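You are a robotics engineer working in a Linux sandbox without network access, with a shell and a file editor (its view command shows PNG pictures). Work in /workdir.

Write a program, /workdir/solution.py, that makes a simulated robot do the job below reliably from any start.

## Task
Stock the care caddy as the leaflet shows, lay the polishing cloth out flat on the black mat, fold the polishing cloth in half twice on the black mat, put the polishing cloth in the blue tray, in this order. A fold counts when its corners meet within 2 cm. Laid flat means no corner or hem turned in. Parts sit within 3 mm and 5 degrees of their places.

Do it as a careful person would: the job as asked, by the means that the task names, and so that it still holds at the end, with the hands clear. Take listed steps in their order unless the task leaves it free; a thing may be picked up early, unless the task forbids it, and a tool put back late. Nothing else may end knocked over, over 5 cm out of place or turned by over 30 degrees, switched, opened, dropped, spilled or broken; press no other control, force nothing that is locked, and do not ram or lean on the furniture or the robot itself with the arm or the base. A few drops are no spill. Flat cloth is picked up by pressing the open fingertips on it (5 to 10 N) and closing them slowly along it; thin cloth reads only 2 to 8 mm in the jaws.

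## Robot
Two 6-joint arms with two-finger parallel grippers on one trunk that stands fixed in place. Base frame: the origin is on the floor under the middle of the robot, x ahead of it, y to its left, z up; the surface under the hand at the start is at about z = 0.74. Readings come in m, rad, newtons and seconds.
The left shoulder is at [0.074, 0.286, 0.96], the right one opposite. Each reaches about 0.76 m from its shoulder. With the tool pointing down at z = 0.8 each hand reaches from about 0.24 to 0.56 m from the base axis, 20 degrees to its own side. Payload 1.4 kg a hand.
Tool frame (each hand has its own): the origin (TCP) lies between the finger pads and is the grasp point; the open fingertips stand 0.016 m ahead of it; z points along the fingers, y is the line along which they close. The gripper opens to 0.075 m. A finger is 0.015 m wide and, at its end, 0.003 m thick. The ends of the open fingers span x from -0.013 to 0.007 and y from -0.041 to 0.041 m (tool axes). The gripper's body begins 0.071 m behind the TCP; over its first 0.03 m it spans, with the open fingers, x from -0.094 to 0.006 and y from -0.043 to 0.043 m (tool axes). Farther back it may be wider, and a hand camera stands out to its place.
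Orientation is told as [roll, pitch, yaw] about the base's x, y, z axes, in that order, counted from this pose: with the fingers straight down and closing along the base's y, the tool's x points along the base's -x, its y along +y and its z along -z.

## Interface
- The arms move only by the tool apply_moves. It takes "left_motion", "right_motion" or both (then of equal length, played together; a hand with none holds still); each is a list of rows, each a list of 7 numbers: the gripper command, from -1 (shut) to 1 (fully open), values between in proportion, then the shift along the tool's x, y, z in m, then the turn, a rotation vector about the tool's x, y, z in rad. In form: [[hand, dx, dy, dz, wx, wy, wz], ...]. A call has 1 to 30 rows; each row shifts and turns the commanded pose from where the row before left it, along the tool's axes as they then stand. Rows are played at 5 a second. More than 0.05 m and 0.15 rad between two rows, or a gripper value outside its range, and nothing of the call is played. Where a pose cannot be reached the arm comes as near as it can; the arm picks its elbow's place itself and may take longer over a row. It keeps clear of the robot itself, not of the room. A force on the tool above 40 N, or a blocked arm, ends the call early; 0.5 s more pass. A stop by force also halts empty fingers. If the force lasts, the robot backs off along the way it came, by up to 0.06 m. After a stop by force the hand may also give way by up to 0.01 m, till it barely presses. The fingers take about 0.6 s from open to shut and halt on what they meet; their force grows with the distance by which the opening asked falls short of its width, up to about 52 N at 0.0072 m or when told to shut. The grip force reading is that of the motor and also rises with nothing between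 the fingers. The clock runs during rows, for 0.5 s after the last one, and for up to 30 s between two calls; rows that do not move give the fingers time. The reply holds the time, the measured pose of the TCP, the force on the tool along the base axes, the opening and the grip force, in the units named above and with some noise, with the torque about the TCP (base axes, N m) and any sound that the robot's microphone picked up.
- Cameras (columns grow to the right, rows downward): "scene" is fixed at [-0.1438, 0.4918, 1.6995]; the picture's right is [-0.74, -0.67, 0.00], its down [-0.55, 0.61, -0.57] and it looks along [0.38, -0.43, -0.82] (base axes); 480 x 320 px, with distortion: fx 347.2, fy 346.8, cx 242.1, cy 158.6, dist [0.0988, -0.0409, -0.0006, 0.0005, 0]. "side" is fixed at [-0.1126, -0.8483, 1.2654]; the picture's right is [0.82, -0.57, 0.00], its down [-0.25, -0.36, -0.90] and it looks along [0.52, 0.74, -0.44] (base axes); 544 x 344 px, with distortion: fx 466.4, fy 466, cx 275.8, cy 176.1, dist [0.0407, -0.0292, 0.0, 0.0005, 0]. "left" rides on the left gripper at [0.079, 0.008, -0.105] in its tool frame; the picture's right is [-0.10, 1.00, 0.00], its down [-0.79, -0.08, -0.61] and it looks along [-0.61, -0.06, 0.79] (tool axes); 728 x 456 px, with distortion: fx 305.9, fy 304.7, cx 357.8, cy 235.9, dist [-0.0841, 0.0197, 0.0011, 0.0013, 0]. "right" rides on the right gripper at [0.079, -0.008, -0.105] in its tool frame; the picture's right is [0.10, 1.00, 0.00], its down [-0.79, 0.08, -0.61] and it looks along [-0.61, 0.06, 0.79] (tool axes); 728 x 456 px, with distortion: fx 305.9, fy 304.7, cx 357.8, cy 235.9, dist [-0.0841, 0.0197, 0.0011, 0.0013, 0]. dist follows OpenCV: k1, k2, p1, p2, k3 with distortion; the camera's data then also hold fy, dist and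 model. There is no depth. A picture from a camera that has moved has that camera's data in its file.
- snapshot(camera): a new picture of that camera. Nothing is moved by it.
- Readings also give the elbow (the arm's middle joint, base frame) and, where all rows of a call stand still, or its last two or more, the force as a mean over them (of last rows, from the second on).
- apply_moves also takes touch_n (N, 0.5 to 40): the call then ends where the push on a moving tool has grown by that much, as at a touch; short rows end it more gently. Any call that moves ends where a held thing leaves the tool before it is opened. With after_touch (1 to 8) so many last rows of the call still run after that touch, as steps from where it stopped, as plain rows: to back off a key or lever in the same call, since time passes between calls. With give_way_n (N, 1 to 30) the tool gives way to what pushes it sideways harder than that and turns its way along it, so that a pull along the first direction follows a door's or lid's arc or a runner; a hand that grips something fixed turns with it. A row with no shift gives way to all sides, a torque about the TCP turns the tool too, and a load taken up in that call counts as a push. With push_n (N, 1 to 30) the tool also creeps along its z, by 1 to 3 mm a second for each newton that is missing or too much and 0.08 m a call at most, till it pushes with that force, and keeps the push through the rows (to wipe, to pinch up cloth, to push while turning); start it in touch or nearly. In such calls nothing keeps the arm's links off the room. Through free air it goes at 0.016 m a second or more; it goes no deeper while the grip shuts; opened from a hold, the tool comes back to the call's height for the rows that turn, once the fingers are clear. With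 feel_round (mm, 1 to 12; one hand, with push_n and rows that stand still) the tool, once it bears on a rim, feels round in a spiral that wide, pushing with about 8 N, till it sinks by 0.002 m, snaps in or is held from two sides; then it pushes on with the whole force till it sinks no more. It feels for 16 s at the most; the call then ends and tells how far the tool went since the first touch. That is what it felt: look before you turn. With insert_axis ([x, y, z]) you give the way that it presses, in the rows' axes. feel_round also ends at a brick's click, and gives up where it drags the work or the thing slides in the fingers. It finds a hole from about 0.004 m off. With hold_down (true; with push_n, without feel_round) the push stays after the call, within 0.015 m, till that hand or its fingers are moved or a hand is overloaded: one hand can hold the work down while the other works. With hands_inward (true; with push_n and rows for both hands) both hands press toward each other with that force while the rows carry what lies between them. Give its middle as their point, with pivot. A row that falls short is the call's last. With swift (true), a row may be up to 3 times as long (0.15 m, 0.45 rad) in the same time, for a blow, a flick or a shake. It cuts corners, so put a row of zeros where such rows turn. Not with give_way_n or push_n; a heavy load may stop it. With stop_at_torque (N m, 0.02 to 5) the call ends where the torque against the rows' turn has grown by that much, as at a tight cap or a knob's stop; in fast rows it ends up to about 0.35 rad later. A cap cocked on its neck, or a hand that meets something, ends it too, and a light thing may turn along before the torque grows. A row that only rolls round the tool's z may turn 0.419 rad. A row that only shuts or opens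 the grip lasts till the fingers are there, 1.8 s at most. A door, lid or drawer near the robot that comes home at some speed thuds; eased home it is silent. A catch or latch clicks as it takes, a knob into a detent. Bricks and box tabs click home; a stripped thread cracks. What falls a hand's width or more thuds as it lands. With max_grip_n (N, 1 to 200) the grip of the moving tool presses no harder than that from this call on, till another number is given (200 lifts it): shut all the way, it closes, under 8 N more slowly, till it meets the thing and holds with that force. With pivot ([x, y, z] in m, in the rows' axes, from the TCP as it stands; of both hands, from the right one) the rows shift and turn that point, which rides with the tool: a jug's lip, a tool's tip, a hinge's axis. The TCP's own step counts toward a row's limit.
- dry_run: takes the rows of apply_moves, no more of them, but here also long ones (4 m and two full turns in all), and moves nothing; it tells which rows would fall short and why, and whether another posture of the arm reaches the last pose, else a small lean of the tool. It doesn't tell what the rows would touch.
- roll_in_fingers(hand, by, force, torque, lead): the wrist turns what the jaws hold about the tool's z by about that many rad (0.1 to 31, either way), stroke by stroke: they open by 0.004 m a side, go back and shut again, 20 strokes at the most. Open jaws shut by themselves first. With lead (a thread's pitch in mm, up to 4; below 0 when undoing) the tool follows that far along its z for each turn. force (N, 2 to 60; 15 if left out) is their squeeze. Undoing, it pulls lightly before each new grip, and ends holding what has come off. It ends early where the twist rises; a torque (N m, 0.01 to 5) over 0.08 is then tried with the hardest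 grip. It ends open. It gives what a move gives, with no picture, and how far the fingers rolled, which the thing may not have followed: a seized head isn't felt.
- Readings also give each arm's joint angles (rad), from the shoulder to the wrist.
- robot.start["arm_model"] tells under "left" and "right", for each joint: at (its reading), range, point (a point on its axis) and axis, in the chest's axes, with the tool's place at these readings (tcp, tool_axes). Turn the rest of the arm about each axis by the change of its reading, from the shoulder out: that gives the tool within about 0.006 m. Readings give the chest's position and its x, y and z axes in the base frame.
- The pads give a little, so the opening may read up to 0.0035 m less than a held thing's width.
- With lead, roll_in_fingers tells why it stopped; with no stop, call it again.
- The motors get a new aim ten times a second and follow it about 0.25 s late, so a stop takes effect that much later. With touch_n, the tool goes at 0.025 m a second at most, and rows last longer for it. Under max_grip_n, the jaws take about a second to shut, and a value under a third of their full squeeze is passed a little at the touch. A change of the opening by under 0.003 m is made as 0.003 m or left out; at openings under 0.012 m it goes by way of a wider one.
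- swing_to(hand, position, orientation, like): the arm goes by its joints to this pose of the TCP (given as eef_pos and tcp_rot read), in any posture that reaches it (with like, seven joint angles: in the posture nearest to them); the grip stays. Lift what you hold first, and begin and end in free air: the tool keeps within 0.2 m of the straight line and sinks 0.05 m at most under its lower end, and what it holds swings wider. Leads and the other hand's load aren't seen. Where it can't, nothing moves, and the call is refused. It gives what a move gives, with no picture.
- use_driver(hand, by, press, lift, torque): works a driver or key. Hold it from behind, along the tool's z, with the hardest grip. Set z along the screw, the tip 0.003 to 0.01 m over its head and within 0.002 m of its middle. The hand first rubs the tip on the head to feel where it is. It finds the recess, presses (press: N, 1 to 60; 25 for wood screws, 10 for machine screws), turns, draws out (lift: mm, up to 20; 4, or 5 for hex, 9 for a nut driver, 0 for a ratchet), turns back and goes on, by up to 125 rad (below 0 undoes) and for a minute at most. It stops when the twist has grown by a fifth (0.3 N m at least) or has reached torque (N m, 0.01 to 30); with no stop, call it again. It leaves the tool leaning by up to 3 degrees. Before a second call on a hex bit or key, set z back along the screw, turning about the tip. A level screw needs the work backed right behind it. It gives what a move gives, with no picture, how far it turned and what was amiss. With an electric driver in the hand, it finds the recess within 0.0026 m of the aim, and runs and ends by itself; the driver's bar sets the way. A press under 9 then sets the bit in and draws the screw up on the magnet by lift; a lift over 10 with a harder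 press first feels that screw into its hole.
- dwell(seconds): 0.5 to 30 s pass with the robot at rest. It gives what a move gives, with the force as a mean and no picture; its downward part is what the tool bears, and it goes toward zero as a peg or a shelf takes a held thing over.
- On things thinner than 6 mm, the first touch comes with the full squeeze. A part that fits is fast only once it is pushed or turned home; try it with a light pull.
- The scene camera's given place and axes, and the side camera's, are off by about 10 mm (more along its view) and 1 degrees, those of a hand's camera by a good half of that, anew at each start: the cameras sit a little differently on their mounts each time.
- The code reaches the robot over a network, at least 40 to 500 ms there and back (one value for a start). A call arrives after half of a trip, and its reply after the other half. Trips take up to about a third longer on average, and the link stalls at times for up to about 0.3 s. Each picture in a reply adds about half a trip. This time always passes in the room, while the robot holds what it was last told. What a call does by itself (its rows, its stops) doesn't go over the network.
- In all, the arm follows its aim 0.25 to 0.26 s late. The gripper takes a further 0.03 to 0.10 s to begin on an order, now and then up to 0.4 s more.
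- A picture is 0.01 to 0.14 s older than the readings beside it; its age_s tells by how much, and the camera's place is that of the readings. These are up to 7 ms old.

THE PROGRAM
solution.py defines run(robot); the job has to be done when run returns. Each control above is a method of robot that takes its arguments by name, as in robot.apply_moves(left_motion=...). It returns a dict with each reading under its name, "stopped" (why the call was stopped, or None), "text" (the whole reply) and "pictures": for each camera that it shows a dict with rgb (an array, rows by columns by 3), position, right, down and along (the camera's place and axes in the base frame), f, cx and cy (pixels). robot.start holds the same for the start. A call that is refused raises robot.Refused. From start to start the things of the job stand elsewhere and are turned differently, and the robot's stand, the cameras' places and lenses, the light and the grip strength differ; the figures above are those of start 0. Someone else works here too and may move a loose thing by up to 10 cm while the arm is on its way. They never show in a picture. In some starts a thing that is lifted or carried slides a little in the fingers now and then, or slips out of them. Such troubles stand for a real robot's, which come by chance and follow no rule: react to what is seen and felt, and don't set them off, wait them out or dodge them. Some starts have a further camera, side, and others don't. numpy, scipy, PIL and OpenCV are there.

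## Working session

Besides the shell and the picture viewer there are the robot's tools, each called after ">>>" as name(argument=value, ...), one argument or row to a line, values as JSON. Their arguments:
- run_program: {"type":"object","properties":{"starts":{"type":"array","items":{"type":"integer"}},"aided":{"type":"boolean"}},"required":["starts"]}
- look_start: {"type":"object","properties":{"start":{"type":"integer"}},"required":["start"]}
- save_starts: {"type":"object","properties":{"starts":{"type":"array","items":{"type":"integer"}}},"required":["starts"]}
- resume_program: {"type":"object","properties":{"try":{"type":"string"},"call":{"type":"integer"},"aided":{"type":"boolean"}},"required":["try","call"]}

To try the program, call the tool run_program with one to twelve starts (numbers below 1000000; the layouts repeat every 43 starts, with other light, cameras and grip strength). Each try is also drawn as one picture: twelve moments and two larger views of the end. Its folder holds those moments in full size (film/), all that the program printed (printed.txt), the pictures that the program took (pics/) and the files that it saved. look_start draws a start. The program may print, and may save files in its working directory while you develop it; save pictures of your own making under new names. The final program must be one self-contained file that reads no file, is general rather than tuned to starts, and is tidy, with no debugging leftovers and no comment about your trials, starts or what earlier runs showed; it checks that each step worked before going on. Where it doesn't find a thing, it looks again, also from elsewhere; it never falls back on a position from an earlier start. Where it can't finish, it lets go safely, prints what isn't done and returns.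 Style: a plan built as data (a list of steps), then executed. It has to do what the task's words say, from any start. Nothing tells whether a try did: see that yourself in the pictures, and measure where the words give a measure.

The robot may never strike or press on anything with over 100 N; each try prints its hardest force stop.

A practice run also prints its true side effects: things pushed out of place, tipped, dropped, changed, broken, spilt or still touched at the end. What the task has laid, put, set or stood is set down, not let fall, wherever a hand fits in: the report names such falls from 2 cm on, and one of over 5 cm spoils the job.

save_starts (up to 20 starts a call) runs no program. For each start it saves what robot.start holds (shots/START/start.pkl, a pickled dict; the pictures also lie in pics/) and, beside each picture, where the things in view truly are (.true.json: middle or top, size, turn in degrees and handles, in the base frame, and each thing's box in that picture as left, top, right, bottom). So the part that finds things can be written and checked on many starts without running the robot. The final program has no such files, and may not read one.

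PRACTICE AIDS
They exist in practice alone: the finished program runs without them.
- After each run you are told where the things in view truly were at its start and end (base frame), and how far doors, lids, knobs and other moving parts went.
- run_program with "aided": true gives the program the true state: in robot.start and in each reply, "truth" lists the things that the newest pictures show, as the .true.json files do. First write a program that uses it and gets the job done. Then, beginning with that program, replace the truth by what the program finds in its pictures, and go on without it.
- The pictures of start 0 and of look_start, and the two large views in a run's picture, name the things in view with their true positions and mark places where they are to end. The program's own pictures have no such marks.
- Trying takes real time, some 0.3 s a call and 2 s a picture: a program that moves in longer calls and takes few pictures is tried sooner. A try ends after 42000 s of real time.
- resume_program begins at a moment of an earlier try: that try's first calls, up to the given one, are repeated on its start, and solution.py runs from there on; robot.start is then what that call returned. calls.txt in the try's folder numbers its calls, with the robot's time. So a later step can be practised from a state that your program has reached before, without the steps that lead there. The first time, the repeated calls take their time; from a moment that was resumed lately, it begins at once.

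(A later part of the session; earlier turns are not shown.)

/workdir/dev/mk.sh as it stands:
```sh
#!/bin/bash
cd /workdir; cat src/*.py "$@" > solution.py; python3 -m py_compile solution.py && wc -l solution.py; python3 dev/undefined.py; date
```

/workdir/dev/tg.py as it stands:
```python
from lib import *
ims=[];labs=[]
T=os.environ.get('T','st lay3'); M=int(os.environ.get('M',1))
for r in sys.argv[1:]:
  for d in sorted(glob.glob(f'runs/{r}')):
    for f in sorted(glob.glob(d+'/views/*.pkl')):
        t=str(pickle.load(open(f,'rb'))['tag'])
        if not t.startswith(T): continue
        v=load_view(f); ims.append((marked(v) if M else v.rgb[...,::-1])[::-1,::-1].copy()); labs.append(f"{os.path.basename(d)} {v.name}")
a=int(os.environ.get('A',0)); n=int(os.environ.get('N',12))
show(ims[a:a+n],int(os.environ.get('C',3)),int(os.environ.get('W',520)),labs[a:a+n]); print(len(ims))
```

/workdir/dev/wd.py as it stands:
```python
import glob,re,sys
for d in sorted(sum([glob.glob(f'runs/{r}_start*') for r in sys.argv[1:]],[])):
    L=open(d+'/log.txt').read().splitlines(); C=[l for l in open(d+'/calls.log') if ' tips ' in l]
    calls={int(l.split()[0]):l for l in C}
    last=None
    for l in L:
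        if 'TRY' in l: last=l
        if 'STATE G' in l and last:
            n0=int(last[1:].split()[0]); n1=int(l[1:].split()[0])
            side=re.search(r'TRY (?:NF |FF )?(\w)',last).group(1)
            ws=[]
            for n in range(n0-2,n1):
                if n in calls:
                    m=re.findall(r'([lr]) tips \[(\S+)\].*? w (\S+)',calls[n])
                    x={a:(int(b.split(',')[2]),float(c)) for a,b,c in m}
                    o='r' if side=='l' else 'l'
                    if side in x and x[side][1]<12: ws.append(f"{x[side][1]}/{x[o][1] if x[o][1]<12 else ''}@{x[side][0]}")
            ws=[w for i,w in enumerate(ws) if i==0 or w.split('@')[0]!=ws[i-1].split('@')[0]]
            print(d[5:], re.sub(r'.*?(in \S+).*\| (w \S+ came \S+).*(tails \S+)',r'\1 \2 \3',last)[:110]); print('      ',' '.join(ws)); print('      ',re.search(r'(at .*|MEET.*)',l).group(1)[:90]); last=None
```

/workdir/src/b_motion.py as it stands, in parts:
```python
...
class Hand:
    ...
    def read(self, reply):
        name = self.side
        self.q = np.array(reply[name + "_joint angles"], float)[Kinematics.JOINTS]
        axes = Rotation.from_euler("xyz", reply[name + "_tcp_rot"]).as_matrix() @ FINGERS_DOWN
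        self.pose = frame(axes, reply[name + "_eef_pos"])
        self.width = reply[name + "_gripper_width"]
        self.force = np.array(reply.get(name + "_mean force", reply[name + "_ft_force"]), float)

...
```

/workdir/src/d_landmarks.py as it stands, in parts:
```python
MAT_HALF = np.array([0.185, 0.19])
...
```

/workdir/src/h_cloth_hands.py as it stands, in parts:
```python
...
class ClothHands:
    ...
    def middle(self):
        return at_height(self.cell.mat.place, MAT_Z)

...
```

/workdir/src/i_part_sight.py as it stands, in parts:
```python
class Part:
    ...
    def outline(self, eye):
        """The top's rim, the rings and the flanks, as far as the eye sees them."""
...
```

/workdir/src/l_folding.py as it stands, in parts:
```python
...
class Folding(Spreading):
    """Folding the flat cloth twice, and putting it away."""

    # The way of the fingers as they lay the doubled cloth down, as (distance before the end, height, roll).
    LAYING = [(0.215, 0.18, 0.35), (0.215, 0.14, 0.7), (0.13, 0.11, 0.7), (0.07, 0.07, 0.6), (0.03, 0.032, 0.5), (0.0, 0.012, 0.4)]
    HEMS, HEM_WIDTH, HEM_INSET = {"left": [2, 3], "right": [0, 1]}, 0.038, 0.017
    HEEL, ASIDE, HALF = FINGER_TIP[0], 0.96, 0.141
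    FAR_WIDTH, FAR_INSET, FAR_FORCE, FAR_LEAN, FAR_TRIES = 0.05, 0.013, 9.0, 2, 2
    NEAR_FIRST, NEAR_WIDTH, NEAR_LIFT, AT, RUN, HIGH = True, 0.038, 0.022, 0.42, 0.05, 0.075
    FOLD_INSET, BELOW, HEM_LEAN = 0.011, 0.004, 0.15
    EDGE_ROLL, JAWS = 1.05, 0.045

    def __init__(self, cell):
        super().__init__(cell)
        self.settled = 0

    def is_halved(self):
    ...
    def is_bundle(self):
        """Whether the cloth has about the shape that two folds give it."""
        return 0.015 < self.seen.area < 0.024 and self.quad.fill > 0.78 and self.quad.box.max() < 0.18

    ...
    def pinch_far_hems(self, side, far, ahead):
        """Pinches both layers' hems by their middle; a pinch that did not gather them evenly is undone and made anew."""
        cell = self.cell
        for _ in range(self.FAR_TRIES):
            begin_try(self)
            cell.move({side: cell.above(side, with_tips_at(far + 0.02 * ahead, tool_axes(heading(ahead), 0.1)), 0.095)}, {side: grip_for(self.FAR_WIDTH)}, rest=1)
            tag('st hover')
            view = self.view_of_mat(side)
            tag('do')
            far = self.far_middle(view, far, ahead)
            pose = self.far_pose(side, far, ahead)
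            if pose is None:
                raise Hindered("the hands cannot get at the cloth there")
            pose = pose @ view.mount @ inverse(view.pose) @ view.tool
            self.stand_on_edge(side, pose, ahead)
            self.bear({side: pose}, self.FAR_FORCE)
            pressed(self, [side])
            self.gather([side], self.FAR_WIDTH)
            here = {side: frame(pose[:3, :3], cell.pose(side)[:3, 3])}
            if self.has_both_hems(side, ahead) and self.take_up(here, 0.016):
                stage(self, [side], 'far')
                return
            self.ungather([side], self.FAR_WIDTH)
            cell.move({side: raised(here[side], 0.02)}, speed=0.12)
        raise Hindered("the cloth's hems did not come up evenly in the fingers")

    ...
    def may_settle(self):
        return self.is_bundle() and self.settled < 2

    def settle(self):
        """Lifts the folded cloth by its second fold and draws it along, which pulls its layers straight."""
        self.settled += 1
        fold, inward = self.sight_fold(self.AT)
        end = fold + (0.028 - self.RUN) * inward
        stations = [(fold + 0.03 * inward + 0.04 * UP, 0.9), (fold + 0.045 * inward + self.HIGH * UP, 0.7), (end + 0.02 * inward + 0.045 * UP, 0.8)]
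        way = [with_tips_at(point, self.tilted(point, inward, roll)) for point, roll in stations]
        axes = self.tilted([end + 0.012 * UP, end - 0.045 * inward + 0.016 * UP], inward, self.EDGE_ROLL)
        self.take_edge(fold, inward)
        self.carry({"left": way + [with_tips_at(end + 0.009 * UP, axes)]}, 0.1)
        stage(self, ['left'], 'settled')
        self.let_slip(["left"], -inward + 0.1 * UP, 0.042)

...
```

```bash
cd /workdir; sed -i "s/TRY (?:NF |FF )?(\\\\w)/TRY \\\\S+ (\\\\w)/" dev/wd.py; python3 dev/wd.py 168 170 2>&1 | cut -c1-200 | head -60; for d in runs/164_start*; do echo $d; grep -E "STATE G|ST far" $d/log.txt | cut -c1-220; done | head -60
```

```text
168_start19 in 15 w 3.6 came [[28,27],[33,30]] tails [[-79,110],[-75,72]]
       3.6/@8 3.5/@30 3.4/@22
       at 1 MEET {10:38,32:5} z [1,8,8,4] xy [[88,94],[93,56],[93,-84],[89,-84]]
168_start19 in 12 w 3.3 came [[25,19],[28,21]] tails [[-110,133],[-110,125]]
       6.4/@10 3.3/@10 3.2/@17 3.2/3.0@17
       at 1 at [[-29,-20,6],[-21,-1,2],[30,12,4],[19,10,3]] MAX 67 xy 67
168_start235 in 10 w 3.6 came [[26,24],[23,16]] tails [[-115,85],[-118,123]]
       3.6/@5 2.2/@14 2.2/2.9@14
       at 1 at [[13,1,4],[-21,-18,5],[-23,-17,1],[31,34,5]] MAX 74 xy 74
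168_start248 in 2 w 0.0 came [[-1,-1],[-2,-2]] tails [[-102,174],[-109,166]]
       5.6/@5 0.0/@6
       at 1 MEET {21:7,30:11} z [1,1,7,7] xy [[53,156],[70,-124],[70,-129],[59,148]]
168_start248 in 15 w 4.3 came [[19,19],[17,25]] tails [[-105,139],[-110,103]]
       4.3/@7 4.2/@14 4.2/2.7@15
       at 1 at [[-4,-10,2],[-2,-8,4],[2,-6,10],[4,25,1]] MAX 36 xy 36
168_start248 in 15 w 5.3 came [[26,24],[27,28]] tails [[-66,121],[-83,107]]
       5.3/@7 5.0/@23 4.8/@19 4.8/3.4@18
       at 1 at [[-7,-14,1],[-3,15,6],[8,-6,15],[1,4,2]] MAX 30 xy 29
168_start256 in 14 w 3.2 came [[27,20],[30,23]] tails [[-108,127],[-100,106]]
       3.2/@6
       at 1 MEET {21:27,30:16} z [6,2,1,1] xy [[98,-94],[78,99],[61,120],[87,-105]]
168_start3 in 16 w 3.5 came [[17,29],[17,24]] tails [[-120,110],[-115,127]]
       3.5/@7 3.5/3.2@15
       at 1 at [[-3,-3,3],[-11,-8,2],[-5,-7,1],[19,18,5]] MAX 39 xy 39
168_start4 in 12 w 4.3 came [[25,14],[25,20]] tails [[-107,132],[-108,98]]
       4.3/@7 4.3/3.0@18 4.3/2.6@18 4.3/3.0@14
       at 1 at [[13,-8,1],[-45,8,1],[19,4,1],[13,-3,15]] MAX 64 xy 64
168_start5 in 13 w 3.2 came [[18,17],[20,16]] tails [[-131,116],[-114,114]]
       3.2/@5 3.1/@17 3.1/8.5@16 3.1/8.4@16 3.1/8.5@178
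       at 1 at [[-1,5,3],[-8,-7,1],[-1,-9,2],[11,11,9]] MAX 27 xy 26
168_start7 in 11 w 3.0 came [[35,17],[36,18]] tails [[-84,124],[-85,119]]
       3.0/@7
       at 0 MEET {21:4,30:6} z [3,1,3,8] xy [[59,133],[95,-117],[93,-120],[57,129]]
168_start7 in 16 w 3.9 came [[22,14],[18,15]] tails [[-95,122],[-127,117]]
       3.9/@6 3.5/@17 3.5/6.7@16 3.5/2.5@17
       at 1 at [[8,1,1],[3,24,3],[-5,-14,5],[-5,-12,1]] MAX 40 xy 40
170_start248 in 11 w 8.1 came [[14,15],[18,19]] tails [[-115,136],[-116,123]]
       8.1/2.7@7 7.8/2.7@17 2.7/2.7@168
       at 1 at [[-25,-15,9],[-24,-10,10],[30,12,7],[18,13,3]] MAX 61 xy 61
runs/164_start217
runs/164_start219
runs/164_start227
[610 t820.9 r3782]    ST far 0:[38,106,21] 1:[40,113,1] 2:[31,-130,7] 3:[26,-127,22] z 15 w [34] top 26 F [-0.  0. -0.] true [39,40]
[630 t851.7 r4096] STATE G18 open 0.25 area 0.0201 sides [147,143,137,136] fill 0.945 dent 3 yaw -9 box [147,145] mat 1 at [[-1,24,1],[-4,-8,2],[2,-10,9],[3,-5,25]] MAX 39 xy 35
runs/164_start228
runs/164_start235
[440 t544.8 r2140]    ST far 0:[18,-130,10] 1:[37,109,11] 2:[51,112,13] 3:[19,-122,10] z 30 w [32] top 40 F [-2.  1.  0.] true [41,46]
[459 t579.2 r2382] STATE G9 open 0.27 area 0.0215 sides [155,150,139,147] fill 0.915 dent 4 yaw -9 box [152,155] mat 1 at [[-14,-13,15],[-3,-1,1],[11,-1,5],[5,16,14]] MAX 36 xy 36
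runs/164_start236
[750 t934.0 r4078]    ST far 0:[27,-135,1] 1:[38,95,17] 2:[42,104,21] 3:[24,-131,11] z 15 w [29] top 25 F [ 1.  0. -1.] true [38,42]
[768 t967.8 r4412] STATE G24 open 0.25 area 0.0192 sides [143,133,132,141] fill 0.924 dent 4 yaw -6 box [143,145] mat 1 at [[1,-13,15],[4,10,1],[-8,7,6],[4,-2,25]] MAX 27 xy 23
runs/164_start240
[578 t935.4 r4157]    ST far 0:[18,-109,26] 1:[13,105,29] 2:[31,126,8] 3:[-9,-106,10] z 29 w [27] top 35 F [-2.  1. -1.] true [39,38]
[596 t969.0 r4428] STATE G14 open 0.25 area 0.0213 sides [190,136,91,170] fill 0.835 dent 41 yaw -3 box [153,167] mat 0 at [[14,-4,37],[-15,27,1],[14,-14,7],[-13,-10,19]] MAX 56 xy 51
runs/164_start241
[492 t619.9 r2139]    ST far 0:[29,125,1] 1:[30,-121,1] 2:[33,-115,15] 3:[35,97,6] z 16 w [27] top 23 F [ 1. -0. -1.] true [37,65]
[511 t657.4 r2405] STATE G10 open 0.25 area 0.0193 sides [142,142,139,134] fill 0.902 dent 5 yaw -5 box [145,147] mat 1 at [[-6,-17,1],[-7,-19,2],[2,-12,14],[11,48,7]] MAX 70 xy 69
runs/164_start248
[370 t487.9 r1731]    ST far 0:[10,-113,4] 1:[7,134,2] 2:[9,137,3] 3:[29,-88,1] z 20 w [32] top 31 F [ 0. -2. -1.] true [38,61]
[389 t516.2 r1953] STATE G6 open 0.27 area 0.0206 sides [156,153,135,137] fill 0.837 dent 18 yaw -9 box [157,157] mat 1 at [[-4,-15,1],[-24,3,1],[-5,8,1],[33,4,1]] MAX 57 xy 57
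[702 t999.8 r5086]    ST far 0:[-4,147,4] 1:[8,129,4] 2:[21,-110,7] 3:[7,-124,13] z 16 w [22] top 24 F [-1. -0. -1.] true [43,13]
[723 t1029.7 r5364] STATE G21 open 0.36 area 0.0281 sides [240,170,191,152] fill 0.737 dent 28 yaw 6 box [235,162] mat 1 MEET {21:26,30:57} z [2,1,2,18] xy [[-109,-45],[63,-48],[89,-49],[-84,-94]]
runs/164_start251
[519 t727.7 r2972]    ST far 0:[42,125,1] 1:[36,-119,1] 2:[37,-121,3] 3:[41,124,5] z 18 w [42] top 25 F [-0.  1. -1.] true [40,43]
[538 t763.5 r3362] STATE G15 open 0.26 area 0.0212 sides [148,147,143,142] fill 0.970 dent 1 yaw -2 box [148,148] mat 1 at [[-1,-5,3],[-3,-5,4],[1,-2,5],[3,11,1]] MAX 17 xy 17
runs/164_start254
[430 t718.0 r2580]    ST far 0:[45,-120,1] 1:[26,-144,8] 2:[41,127,1] 3:[44,120,5] z 27 w [20] top 35 F [-3.  2.  0.] true [44,15]
[450 t755.2 r2899] STATE G12 open 0.28 area 0.0228 sides [132,176,166,141] fill 0.819 dent 22 yaw -16 box [157,177] mat 1 at [[29,18,1],[-27,-19,7],[-13,-10,1],[11,9,2]] MAX 67 xy 67
[591 t1008.4 r4402]    ST far 0:[24,-144,1] 1:[32,-121,4] 2:[32,123,5] 3:[38,123,12] z 32 w [20] top 39 F [-0.  1. -0.] true [13,41]
[609 t1042.5 r4695] STATE G20 open 0.3 area 0.0233 sides [147,175,158,192] fill 0.749 dent 23 yaw -22 box [151,206] mat 1 at [[-44,-29,1],[53,2,1],[46,0,4],[-55,28,9]] MAX 112 xy 112
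runs/164_start256
[395 t559.4 r2274]    ST far 0:[37,110,12] 1:[37,114,1] 2:[28,-124,1] 3:[30,-125,6] z 36 w [67] top 46 F [-2.  1.  0.] true [45,46]
[415 t592.2 r2563] STATE G6 open 0.26 area 0.0215 sides [155,147,142,141] fill 0.956 dent 1 yaw -9 box [154,146] mat 1 at [[4,5,1],[5,1,3],[-7,-4,2],[-3,-2,9]] MAX 14 xy 14
```

```bash
cd /workdir; sed -i "s/with_tips_at(far + 0.02 \* ahead, tool_axes(heading(ahead), 0.1)), 0.095)/with_tips_at(far + 0.01 * ahead, tool_axes(heading(ahead), 0.05)), 0.095)/" src/l_folding.py
echo "171 168_start248 134 look('F');knob(FAR_WIDTH=0.062,FAR_INSET=0.016,WATCH=['lay3']);h.fold_again();look('G')" >> dev/resume.txt; dev/mk.sh dev/hooks.py dev/x_dev.py dev/x_w.py
```

```text
3102 solution.py
undefined: []
unknown self attrs: ['__dict__', 'mem']
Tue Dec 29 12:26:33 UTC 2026
```

>>> resume_program(
  try="168_start248",
  call=134,
  aided=true,
)

```text
start 248: the program ran to its end; ended at 241 s after 32 calls; force stops 0; side effects: none; picture: runs/171_start248/film.png
truly, at the start (base frame, m): floor oil bottle middle [0.376, -0.426, 0.79], turned -166.0 degrees; beeswax jar middle [0.276, -0.441, 0.76], turned 175.0 degrees; felt buffer middle [0.195, -0.436, 0.764], turned -21.0 degrees; light stain pot middle [0.315, -0.267, 0.763], turned 128.0 degrees; dark stain pot middle [0.219, -0.336, 0.763], turned 97.0 degrees; polishing cloth middle [0.537, 0.375, 0.76], its own corners [[0.484, 0.345, 0.741], [0.537, 0.248, 0.741], [0.473, 0.335, 0.766], [0.591, 0.465, 0.741]], 22% lying open; black mat top [0.353, 0.03, 0.744], turned -90.0 degrees; tray top [0.315, 0.39, 0.744], turned -88.0 degrees; care caddy middle [0.423, -0.295, 0.753], turned -90.0 degrees; leaflet middle [0.662, -0.139, 0.873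], turned -91.0 degrees; blue tray middle [0.315, 0.39, 0.75], turned -88.0 degrees
truly, at the end (base frame, m): floor oil bottle middle [0.376, -0.426, 0.79], turned -166.0 degrees; beeswax jar middle [0.276, -0.441, 0.76], turned 175.0 degrees; felt buffer middle [0.195, -0.436, 0.764], turned -21.0 degrees; light stain pot middle [0.315, -0.267, 0.763], turned 128.0 degrees; dark stain pot middle [0.219, -0.336, 0.763], turned 97.0 degrees; polishing cloth middle [0.371, 0.066, 0.749], its own corners [[0.439, -0.004, 0.745], [0.438, -0.004, 0.748], [0.439, -0.002, 0.756], [0.45, 0.024, 0.745]], 28% lying open; black mat top [0.353, 0.03, 0.744], turned -90.0 degrees; tray top [0.315, 0.39, 0.744], turned -88.0 degrees; blue tray middle [0.315, 0.39, 0.75], turned -88.0 degrees; care caddy middle [0.423, -0.295, 0.753], turned -90.0 degrees; leaflet middle [0.662, -0.139, 0.873], turned -91.0 degrees
```

```bash
cd /workdir; cat runs/171_start248/log.txt | tail -40; python3 dev/wd.py 171;  T='' N=12 C=3 W=620 ./py dev/tg.py '171_*'
```

```text
[137 t195.8 r8] STATE Fr open 0.51 area 0.0429 sides [146,292,146,291] fill 0.965 dent 1 yaw 0 box [150,296] mat 1 MEET {21:9,30:12} z [1,1,9,8] xy [[49,159],[68,-127],[67,-132],[56,151]]
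[140 t200.1 r17]    near [6,7,3] edge -6 ends 301 [7,301,0] hand [99,194,157]
[145 t207.6 r80]    pinch {'right': 2.9} W 0.038
[149 t213.3 r147]    far -5 middles [0]
[151 t215.5 r174]    stand deep 6 aside 20 z 69 F [1.4 1.1 6.8]
[156 t225.1 r286] TRY NF l lean 2 W 62 in 16 F 8 tilt -5,-19 slid [0,-3] | w 4.8 came [[28,29],[33,39]] | spans [279,277] tails [[-99,123],[-100,105]]
[159 t228.9 r329]    ST lay3 0:[61,-7,48] 1:[61,-9,49] 2:[71,-18,58] 3:[70,6,67] z 171 w [27,48] top 184 F [-1. -2. -0.]
[166 t241.0 r421] STATE Gr open 0.28 area 0.0213 sides [154,155,142,134] fill 0.921 dent 8 yaw 2 box [153,151] mat 1 at [[-3,-8,1],[-4,-8,4],[-3,-6,12],[9,20,1]] MAX 31 xy 30
[166 t241.0 r421] END
171_start248 in 16 w 4.8 came [[28,29],[33,39]] tails [[-99,123],[-100,105]]
       4.8/2.7@7
       at 1 at [[-3,-8,1],[-4,-8,4],[-3,-6,12],[9,20,1]] MAX 31 xy 30
10
```

View /workdir/view/a.png

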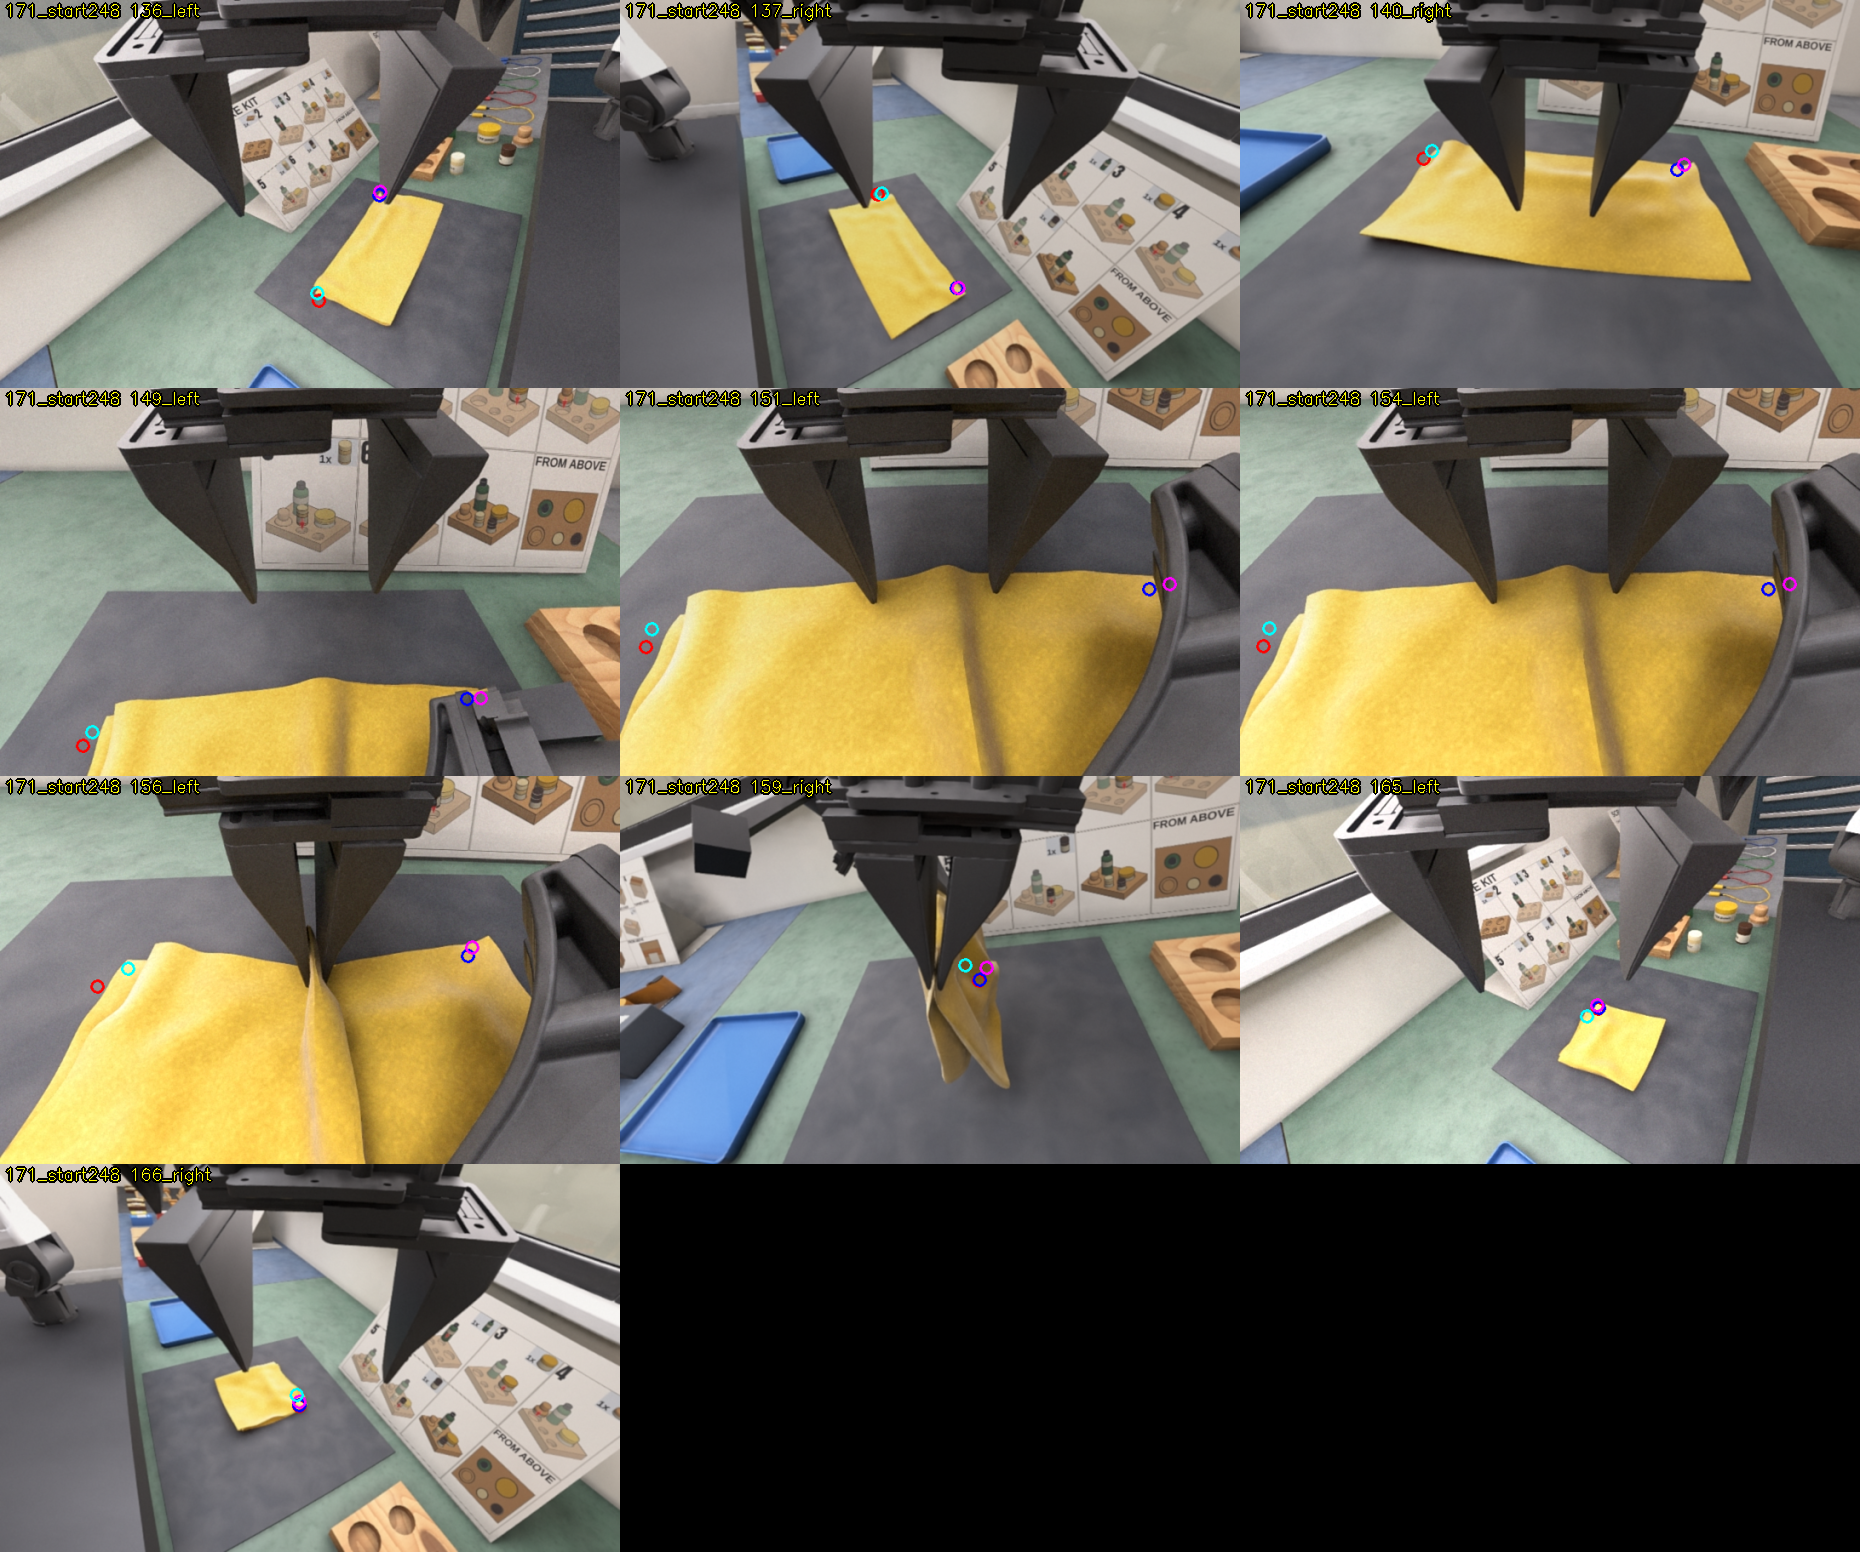

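```bash
cd /workdir; cat src/k_spreading.py; cat src/g_cloth_sight.py | sed -n 60,143p
```

```text
class Spreading(ClothHands):
    """Laying the cloth out flat: hanging it up and laying it down till it is open, then seeing to its corners."""

    SIDE_LENGTH, HANG = 0.283, 0.265
    CORNER_HANDS = ("right", "right", "left", "left")
    # Pinches that seldom take more than the top layer, as (how much deeper, width, thickest catch that is kept).
    PEELING = [(deeper, width, ClothHands.ONE_LAYER) for deeper, width in ((0.0, 0.028), (0.012, 0.028), (0.02, 0.034), (-0.006, 0.024))]

    def __init__(self, cell):
        super().__init__(cell)
        self.luck = np.random.default_rng(0)
        self.spent, self.tried, self.areas, self.passed = [], [], [], set()
        self.folded = False

    def best_place(self):
        """Where on the mat the middle of the open cloth is easiest to reach."""
        return np.clip([0.42, 0.0, MAT_Z], self.middle - [0.028, 0.02, 0], self.middle + [0.028, 0.02, 0])

    def doubtful(self, quad):
        """The corners that may be turned in."""
        return [i for i in np.argsort(-quad.blunt) if quad.missing[i] > 0.018 or i not in self.passed and max(quad.blunt[i], 0.6 * quad.missing[i]) > 0.0055]

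    def is_flat(self):
        quad = self.quad
        return (self.seen.area > 0.078 and self.on_mat() and not self.doubtful(quad) and quad.sides.min() > 0.274 and quad.dent < 0.009
                and abs(quad.yaw) < 0.25 and apart(quad.middle, self.best_place()) < 0.05)

    def grasp(self, tip):
        return Grasp(self.on_ground(tip.point + self.DEPTH * tip.inward), tip.inward, tip.point)

    def aim(self, side, tip):
        """How far a close picture shows a tip of the cloth from where it was seen."""
        cloth = self.close_up(side, tip)
        off = min((cloth.outline - tip) * [1, 1, 0], key=np.linalg.norm, default=UP)
        if np.linalg.norm(off) > 0.04:
            raise Hindered("the cloth is not where it was seen")
        offs = [(near.point - tip) * [1, 1, 0] for near in cloth.tips() if apart(near.point, tip + off) < 0.025]
        return min(offs, key=np.linalg.norm, default=off * (np.linalg.norm(off) > 0.012))

    def take(self, team):
        """Pinches with each hand, and again with one that missed; from a folded cloth it seeks to take one layer alone."""
        tries = self.PEELING * self.folded + [(0.0, self.WIDTH, OPEN_WIDTH), (0.008, self.WIDTH, OPEN_WIDTH)]
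        self.folded = False
        self.hover({track.side: track.poses[0] for track in team}, tries[0][1])
        for attempt, (deeper, width, thickest) in enumerate(tries):
            if attempt:
                self.cell.move({track.side: self.cell.above(track.side, track.poses[0], 0.065) for track in team},
                               {track.side: grip_for(width) for track in team}, rest=2)
            held = self.pinch({track.side: shifted(track.poses[0], self.aim(track.side, track.grasp.tip) + deeper * track.grasp.inward)
                               for track in team}, width, thickest=thickest)
            team = [track for track in team if track.side not in held]
            if not team:
                return
        raise Hindered("the cloth did not come up in the fingers")

    def stretch(self):
        """Draws the hands apart till the cloth is taut between them; returns their distance."""
        def spread():
            return apart(self.cell.tips("left"), self.cell.tips("right"))

        asked = spread()
        while asked < 0.44 and all(self.holds(side) for side in SIDES):
            stopped = self.cell.shift({side: [0, hand.sign * 0.012, 0] for side, hand in self.hands.items()}, speed=0.1)
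            asked += 0.024
            pull = (self.hands["right"].force[1] - self.hands["left"].force[1]) / 2
            if stopped or (asked - spread() > 0.015 and pull > 2.3) or asked - spread() > 0.035:
                return spread() - 0.006 - 0.002 * max(pull - 2, 0)
        return spread()

    @staticmethod
    def descent(start, end, hang):
        """Points from which a hanging cloth lands with its tail at start, and is drawn out and dragged on to end."""
        along, length = unit((end - start) * [1, 1, 0]), apart(start, end)
        profile = [(0.0, 1.08), (0.04, 0.92), (0.2, 0.76), (0.55, 0.5), (0.88, 0.25), (1.04, 0.13)]
        points = [at_height(start + min(run * hang, length - 0.03) * along, MAT_Z + rise * hang) for run, rise in profile]
        return points + [at_height(end - 0.008 * along, MAT_Z + 0.018), end]

    def laying(self, side, width, way):
        """One hand's stations as both lay down a cloth held this wide, away from the robot (way 1) or toward it."""
        end = self.best_place() + [0.125 * way, self.hands[side].sign * width / 2, 0.001]
        start = np.array([max(self.middle[0] - 0.26, 0.215) if way > 0 else self.middle[0] + 0.2, *end[1:]])
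        return [(point, 1.0) for point in self.descent(start, end, self.HANG)]

    def hanging_teams(self, pair, width):
        """Teams that take the cloth by a left and a right place, turn it square and lay it down as it trails."""
        edge, low = pair[0].point - pair[1].point, (pair[0].point + pair[1].point) / 2
        swing = wrap(math.pi / 2 - heading(edge))
        options = [self.options(side, grasp.point, heading(grasp.inward))[:9] for side, grasp in zip(SIDES, pair)]
        trailing = np.cross(unit(edge), self.seen.middle - low)[2]
        teams = []
        for way in (1, -1) if abs(swing) < 2.1 else ():
            tracks = {}
            for side, grasp, choices in zip(SIDES, pair, options):
                sign, laying = self.hands[side].sign, self.laying(side, width, way)
                top = np.array([min(laying[0][0][0], 0.55), self.best_place()[1], 1.07])
                stations = [(at_height(low + share * (top - low), low[2] + share ** 0.6 * (top[2] - low[2]))
                             + sign * (0.5 - 0.04 * share) * rot(share * swing * UP) @ edge, share) for share in (0.15, 0.4, 0.7, 1.0)]
                askew = wrap(heading(grasp.inward) - heading(-sign * edge))
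                tracks[side] = [self.track(side, grasp, option, stations + laying, swing + np.clip(askew, -1, 1) - askew) for option in choices]
            teams += [(cost + 0.3 * abs(swing) + np.clip(-60 * way * trailing, 0, 3), team) for cost, team in self.teams(tracks)]
        return teams

    def hang(self, first, second, width):
        """Takes the cloth up taut between both hands, and lays it down on the mat."""
        cell = self.cell
        team = self.pick([team for pair in ((first, second), (second, first)) for team in self.hanging_teams(pair, width) if team[0] < 3.5])
        yield
        self.take(team)
        self.carry({track.side: track.poses[1:5] for track in team}, 0.2)
        width, way = self.stretch(), np.sign(team[0].poses[-1][0, 3] - self.middle[0])
        poses = {track.side: self.along(track.side, self.laying(track.side, width, way), heading(track.poses[0][:3, 1]) - math.pi / 2 + track.turn, 0, 0)
                 for track in team}
        if None in poses.values() or not cell.can(poses, 0.0):
            poses = {track.side: track.poses[5:] for track in team}
        self.carry(poses, 0.15)
        self.spent = [cell.tips(side) for side in SIDES]
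        self.let_go({track.side: track.inward() for track in team})

    def drape(self, grasp, hang=0.37):
        """Hangs the cloth from one place and draws it out across the mat."""
        teams = []
        for side in SIDES:
            options, tracks = self.options(side, grasp.point, heading(grasp.inward))[:4], []
            for direction in np.radians([-90, -115, -70, 90, 115, 70]):
                along, turn = level(direction), wrap(direction + math.pi - heading(grasp.inward))
                end = self.middle + 0.004 * UP + 0.4 * hang * along + [np.clip(0.41 - self.middle[0], -0.05, 0.05), 0, 0]
                descent = self.descent(end - 1.2 * hang * along, end, hang)
                tail = np.array([at_height(point, MAT_Z + 0.01) for point in descent[:3]])
                snags = sum(thing.distance(tail).min() < 0.03 for thing in self.cell.room.things.values())
                stations = [(at_height(grasp.point + share * (descent[0] - grasp.point), grasp.point[2] + share ** 0.5 * hang), share)
                            for share in (0.1, 0.35, 0.65)] + [(point, 1.0) for point in descent]
                tracks += [self.track(side, grasp, (cost + (1.1 - part) * abs(turn) + snags + abs(along[0]) / 2, yaw, lean), stations, part * turn)
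                           for cost, yaw, lean in options for part in (1.0, 0.5)]
            teams += self.teams({side: tracks})
        track, = self.pick(teams)
        yield
        self.take([track])
        self.carry({track.side: track.poses[1:]}, 0.2)
        self.spent, self.areas = [], []
        self.let_go({track.side: track.inward()})

    def beside(self, tip):
        """A grasp some way along the longer straight edge that runs from a tip, or None if it has no such edge."""
        run, way = max((self.seen.straight_run(tip.index, way), way) for way in (-1, 1))
        index = tip.index + way * min(run - 12, 110)
        inward = np.cross(UP, unit(self.seen.at(index + 10) - self.seen.at(index - 10)))
        return Grasp(self.on_ground(self.seen.at(index) + 0.016 * inward), unit(inward + tip.inward), tip.point) if run > 70 else None

    def peelings(self):
        """Liftings that open a folded cloth by its own corners, which lie at its far edge."""
        quad, outline = self.quad, self.seen.outline
        right, left = [self.grasp(Tip(outline[np.argmin(outline @ quad.inwards[i])], quad.inwards[i], 0)) for i in (1, 2)]
        return [(8.0, self.drape, [right])] + [(20.0, self.hang, [left, right, 0.24])] * (apart(left.tip, right.tip) > 0.24)

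    def liftings(self):
        """Ways to take the cloth up and lay it down again, as (promise, action, its grasps)."""
        cloth = self.seen
        tips = cloth.tips()
        stuck = len(self.areas) > 3 and max(self.areas[-3:]) < min(max(self.areas[:-3]) + 0.003, 0.06)
        rim = [Tip(cloth.at(i), np.cross(UP, unit(cloth.at(i + 15) - cloth.at(i - 15))), i, 0.03) for i in range(0, len(cloth.outline), 90)]
        heaped = self.cell.ground(cloth.middle) < MAT_Z
        found = [((0.6 if stuck else 0.1) * tip.chance * (0.1 if heaped and tip.inward[0] < -0.1 else 1), self.drape, [self.grasp(tip)])
                 for tip in tips + rim]
        if self.folded:
            found += self.peelings()
        for first, second in () if heaped else itertools.combinations(tips, 2):
            length = apart(first.point, second.point)
            if 0.15 < length <= 0.31:
                found.append((cloth.hem_chance(first, second), self.hang, [self.grasp(first), self.grasp(second), 0.24]))
            for end, corner in ((first, second), (second, first)) if length > 0.29 and cloth.area < 0.06 else ():
                if self.beside(corner):
                    found.append((0.4 * corner.chance, self.hang, [self.grasp(end), self.beside(corner), 0.3]))
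        return found

    def freshness(self, grasps):
        """Less than 1 for places at which the cloth was last held, or could not be taken."""
        used = [sum(apart(grasp.point, point) < 0.05 for point in self.spent) for grasp in grasps if isinstance(grasp, Grasp)]
        return 0.8 ** sum(used) * 0.3 ** min(used)

    def pull_corners(self, ends):
        """Presses each hand on a corner and draws it out; ends tells where each lies, its way inward and where it belongs."""
        def team_for(tips, inset=0.018):
            return self.pick(self.teams({side: self.strokes(side, at_height(tips[side] + inset * inward, MAT_Z), at_height(goal + inset * inward, MAT_Z))
                                         for side, (_, inward, goal) in ends.items()}), 0.0)

        self.hover({track.side: track.poses[0] for track in team_for({side: end[0] for side, end in ends.items()})}, 0.05, 0.08)
        self.slide(team_for({side: self.tip_in(self.close_up(side, tip), tip, -inward) for side, (tip, inward, _) in ends.items()}))

    def tauten(self, quad):
        """Draws out both diagonals, and with that moves the cloth toward its best place."""
        off = self.best_place() - quad.middle
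        middle, yaw = quad.middle + off * min(1.0, 0.04 / np.linalg.norm(off)), quad.yaw - np.clip(quad.yaw, -0.2, 0.2)
        outwards = level(yaw + np.radians([-135, -45, 45, 135]))
        goals, tips = middle + (self.SIDE_LENGTH / math.sqrt(2) + 0.006) * outwards, quad.corners
        for diagonal in sorted([(0, 2), (1, 3)], key=lambda pair: apart(*quad.corners[list(pair)])):
            self.pull_corners({self.CORNER_HANDS[i]: (tips[i], -outwards[i], goals[i]) for i in diagonal})
            tips = middle + (quad.corners - quad.middle) @ rot((quad.yaw - yaw) * UP)

    def inspect(self, side, corner, inward):
        """A corner's tip and how blunt it is, as seen from over the cloth, from where one that only stands up looks whole."""
        spot = corner + 0.075 * inward
        poses = [with_tips_at(spot, tool_axes(yaw, lean)) for _, yaw, lean in self.options(side, spot, heading(inward) + math.pi / 2) if level(yaw) @ inward < 0.3]
        track, = self.pick(self.teams({side: [Track(side, Grasp(spot, inward), 0.0, [pose]) for pose in poses]}), OPEN_WIDTH)
        self.hover({side: track.poses[0]}, OPEN_WIDTH, 0.075)
        cloth = self.close_up(side, corner)
        tip = self.tip_in(cloth, corner + 0.01 * inward, -inward, 0.05)
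        edge = cloth.outline[np.linalg.norm(cloth.outline - tip, axis=1) < 0.05]
        say('   blunt', round(1000 * cloth.bluntness(tip, inward), 1))
        return at_height(edge[(edge - tip) @ inward < 0.005].mean(axis=0), MAT_Z), cloth.bluntness(tip, inward)

    def skim(self, side, start, end, inward, rise):
        """Feels for the cloth at start, and passes the shut fingertips to end this high above it."""
        cell, hand = self.cell, self.hands[side]
        track, = self.pick(self.teams({side: self.strokes(side, start, end, heading(inward) + math.pi / 2)}), 0.0)
        self.hover({side: track.poses[0]}, 0.0, 0.035)
        self.touch({side: track.poses[0]}, 3.0)
        height = hand.pose[2, 3] + rise
        cell.shift({side: (rise + 0.003) * UP})
        for share in [0.0] + [1 / 7] * 7:
            cell.shift({side: share * (end - start) + 0.8 * (height - hand.pose[2, 3]) * UP}, speed=0.08)
        self.lift_off([side])

    def turn_out(self, quad, i):
        """Looks closely at a corner, and brushes it open if it is turned over."""
        side, corner, inward = self.CORNER_HANDS[i], at_height(quad.corners[i], MAT_Z), quad.inwards[i]
        for rise in (0.003, 0.0015, None):
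            tip, blunt = self.inspect(side, corner, inward)
            if blunt < 0.0065 and quad.missing[i] < 0.018 or blunt < 0.005:
                return self.passed.add(i)
            if rise:
                self.skim(side, tip + (max(blunt, quad.missing[i]) + 0.022) * inward, tip - (quad.missing[i] + 0.022) * inward, inward, rise)

    def scrape(self, quad, side):
        """Draws one side of the cloth out over the mat's edge and back, which strips out whatever is tucked under it."""
        ends = [i for i in range(4) if self.CORNER_HANDS[i] == side]
        out, hem = np.array([0.0, self.hands[side].sign, 0.0]), quad.corners[ends].mean(axis=0)
        tucked = np.clip(max(1.5 * quad.missing[ends].max(), self.SIDE_LENGTH - quad.sides[1::2].min()), 0.025, 0.06)
        run = MAT_HALF[1] - np.min((quad.corners[ends] - self.middle) @ out) + tucked + 0.012
        self.drag([side], hem - max(tucked + 0.025, run + (hem - self.middle) @ out - MAT_HALF[1] + 0.012) * out, run * out)
        self.drag([other_side(side)], 2 * quad.middle - hem + (run + 0.03) * out, -(run + (quad.middle - self.middle) @ out) * out)

    def remedies(self, quad):
        """What may be done for a nearly flat cloth without lifting it, best first."""
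        if self.seen.area < 0.062 or quad.fill < 0.86 or quad.missing.max() > 0.04 or abs(quad.yaw) > 0.4:
            return []
        turned = self.doubtful(quad)
        sides = sorted(SIDES, key=lambda side: -sum(quad.blunt[i] for i in range(4) if self.CORNER_HANDS[i] == side))
        narrow = quad.sides[1::2].min() < 0.268 and quad.size[0] > 0.265 or quad.dent > 0.009 and quad.sides.min() > 0.268
        hems = [(self.scrape, side) for side in sides if narrow]
        if self.seen.area < 0.072 or quad.sides.min() < 0.24:
            return hems
        corners = [(self.turn_out, i) for i in turned] + [(self.scrape, self.CORNER_HANDS[i]) for i in turned]
        first = corners + [(self.tauten,)] if quad.sides.min() > 0.265 else [(self.tauten,)] + corners
        return first + hems + first + [(self.turn_out, i) for i in turned if quad.blunt[i] < 0.01] * 2

    def dress(self):
        """Does the next of these that has not been tried since the cloth was laid; false if none is left."""
        remedies = self.remedies(self.quad)
        for place, remedy in enumerate(remedies):
            if self.tried.count(remedy) < remedies[:place + 1].count(remedy):
                self.tried.append(remedy)
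                say('  act', remedy[0].__name__, remedy[1:])
                remedy[0](self.quad, *remedy[1:])
                return True
        return False

    def lift(self):
        """Takes the cloth up and lays it down again, in the most promising way that the hands can go."""
        self.areas.append(self.seen.area)
        chosen = sorted(((promise * self.freshness(grasps) * self.luck.uniform(0.8, 1.2), action, grasps)
                         for promise, action, grasps in self.liftings()), key=lambda choice: -choice[0])
        for promise, action, grasps in chosen[:14]:
            moves = action(*grasps)
            try:
                next(moves)
            except Hindered:
                say('  no plan', action.__name__, round(promise, 2))
                continue
            say('  act', action.__name__, round(promise, 2), [label(g) for g in grasps])
            self.spent += [grasp.point for grasp in grasps[:2]]
            self.tried, self.passed = [], set()
            return next(moves, None)
        raise Trouble("the polishing cloth lies where the hands cannot take it")

    def spread(self):
        if not self.dress():
            self.lift()
            return []
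        back, ahead = (np.roll(self.outline, k, axis=0) - self.outline for k in (span, -span))
        angles = np.arctan2(np.cross(ahead, back)[:, 2], np.sum(ahead * back, axis=1)) % (2 * math.pi)
        sharpest = angles == ndimage.minimum_filter1d(angles, 2 * span + 1, mode="wrap")
        clear = ndimage.minimum_filter1d(self.free, span + 1, mode="wrap")
        found = []
        for i in np.flatnonzero(sharpest & clear & (angles < widest)):
            inward = unit(unit(back[i]) + unit(ahead[i]))
            index = i - 8 + np.argmin(self.at(i + np.arange(-8, 9)) @ inward)
            around = self.mask[np.linalg.norm(self.grid - self.at(index), axis=2) < 0.05].mean()
            odds = math.exp(3.8 - 15.5 * around - 2.6 * max(angles[i] - 1.7, 0) + 34 * self.area)
            found.append(Tip(self.at(index), inward, index, odds / (1 + odds)))
        return found

    def hem_chance(self, first, second):
        """The chance that two tips are the ends of one hem."""
        length, count = apart(first.point, second.point), len(self.outline)
        run = abs(wrap(first.index - second.index, count)) * self.step
        beside = (self.outline - first.point) @ np.cross(UP, unit(second.point - first.point))
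        odds = 4 * first.chance * second.chance * math.exp(
            -18 * min(beside.max(), -beside.min()) - 40 * max(run - 0.3, 0) - 10 * max(0.26 - length, 0) - 89 * max(length - 0.285, 0))
        return odds / (1 + odds)

    def corner(self, near, inward, reach):
        """Where the two hems that run toward a place would meet, or None if they are not both in view."""
        offsets, meeting = self.outline[self.free] - near, np.array(near)
        hems = [rot(turn * UP) @ inward for turn in (math.pi / 4, -math.pi / 4)]
        for along, across in (hems, hems[::-1]):
            on_hem = (np.abs(offsets @ along - reach) < 0.03) & (np.abs(offsets @ across) < 0.03)
            if on_hem.sum() < 12:
                return None
            meeting += np.median(offsets[on_hem] @ across) * across
        return meeting

    def bluntness(self, near, inward, depth=0.01):
        """How much seems cut off the square corner near a place."""
        offsets = self.grid[self.mask] - near
        within = offsets[np.linalg.norm(offsets, axis=1) < 0.06] @ inward
        return np.sum(within < within.min() + depth) * self.step ** 2 / (2 * depth) - depth / 2 if len(within) else 0.06

    def outermost(self, near, outward, within=0.045):
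        """The point of the cloth's edge near a place that lies farthest in a direction, or None if it is not in view."""
        close = np.flatnonzero(np.linalg.norm((self.outline - near)[:, :2], axis=1) < within)
        index = close[np.argmax(self.outline[close] @ outward)] if len(close) else None
        return self.outline[index] if index is not None and self.free[index] and apart(self.outline[index], near) < within - 0.003 else None


class Quad:
    """The four straight sides that best fit a footprint; its corners go anticlockwise from the near right one."""

    def __init__(self, footprint):
        outline = footprint.outline
        box = cv2.boxPoints(cv2.minAreaRect((outline[:, :2] * 1000).astype(np.float32))) / 1000
        box = np.column_stack([box, outline[:4, 2]])
        box = box[np.argsort(heading(box - box.mean(axis=0)))]
        lines, self.dent = [], 0.0
        for start, end, last in zip(box, np.roll(box, -1, axis=0), np.roll(box, 1, axis=0)):
            along, across = [(outline - start) @ way / (way @ way) for way in (end - start, last - start)]
            on_side = (np.abs(along - 0.5) < 0.36) & (across < 0.5)
            slope, offset = np.polyfit(along[on_side], across[on_side], 1) if on_side.sum() > 10 else (0, 0)
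            lines.append(np.cross(*[at_height(start + s * (end - start) + (offset + slope * s) * (last - start), 1) for s in (0, 1)]))
            self.dent = max(self.dent, np.max((across - offset - slope * along)[on_side], initial=0) * apart(start, last))
        meetings = np.cross(lines, np.roll(lines, 1, axis=0))
        self.corners = np.array([at_height(point / point[2], box[0, 2]) for point in meetings])
        self.middle = self.corners.mean(axis=0)
        edges = np.roll(self.corners, -1, axis=0) - self.corners
        self.sides = np.linalg.norm(edges, axis=1)
        self.inwards = np.array([unit(unit(after) - unit(before)) for after, before in zip(edges, np.roll(edges, 1, axis=0))])
        self.missing = np.array([np.min((outline - corner) @ inward) for corner, inward in zip(self.corners, self.inwards)])
        self.blunt = np.array([footprint.bluntness(corner, inward) for corner, inward in zip(self.corners, self.inwards)])
        self.yaw = heading(edges[0] - edges[2] + np.cross(edges[1] - edges[3], UP))
        self.size = np.array([self.sides[::2].mean(), self.sides[1::2].mean()])
        self.box = np.array([apart(*box[:2]), apart(*box[1:3])])
        self.fill = footprint.area / self.box.prod()


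def clothiness(rgb):
    """Over 1 where the picture shows the yellow cloth."""
    yellow = yellowness(rgb)
    logs = log_colours(rgb)
    tint = np.median(np.append(yellow[(np.abs(yellow) < 0.25) & (np.abs(greenness(rgb)) < 0.1)], 0.0))
    glare = np.clip((np.exp(logs[..., :2].min(axis=2)) - 215) / 30, 0, 1)
    needed = 0.30 - 0.24 * glare
    return (np.minimum((yellow - tint) / needed, 3) * (logs[..., 0] > logs[..., 1] - 0.1)).astype(np.float32)
```

```bash
cd /workdir; python3 - <<'E'
p='src/l_folding.py'; s=open(p).read()
s=s.replace("= 0.05, 0.013, 9.0, 2, 2","= 0.054, 0.017, 9.0, 2, 2")
s=s.replace('''        return self.is_bundle() and self.settled < 2
''','''        return self.is_bundle() and self.settled < 2 and self.room_to_draw() > 0.025

    def room_to_draw(self):
        return min(self.RUN, self.middle[1] + MAT_HALF[1] - 0.008 - self.seen.outline[:, 1].max())
''')
s=s.replace("end = fold + (0.028 - self.RUN) * inward","end = fold + (0.028 - self.room_to_draw()) * inward")
s=s.replace("0.42, 0.05, 0.075","0.3, 0.04, 0.075")
s=s.replace("0.022, 0.3, 0.04, 0.075","0.022, 0.55, 0.04, 0.075")
open(p,'w').write(s)
E
grep -n "NEAR_FIRST, " src/l_folding.py
echo "172 168_start248 134 look('F');knob(WATCH=[]);h.fold_again();look('G');h.settle();look('G');peel(h,look)" >> dev/resume.txt; dev/mk.sh dev/hooks.py dev/x_dev.py dev/x_w.py
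```

```text
16:    NEAR_FIRST, NEAR_WIDTH, NEAR_LIFT, AT, RUN, HIGH = True, 0.038, 0.022, 0.55, 0.04, 0.075
3105 solution.py
undefined: []
unknown self attrs: ['__dict__', 'mem']
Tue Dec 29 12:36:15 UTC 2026
```

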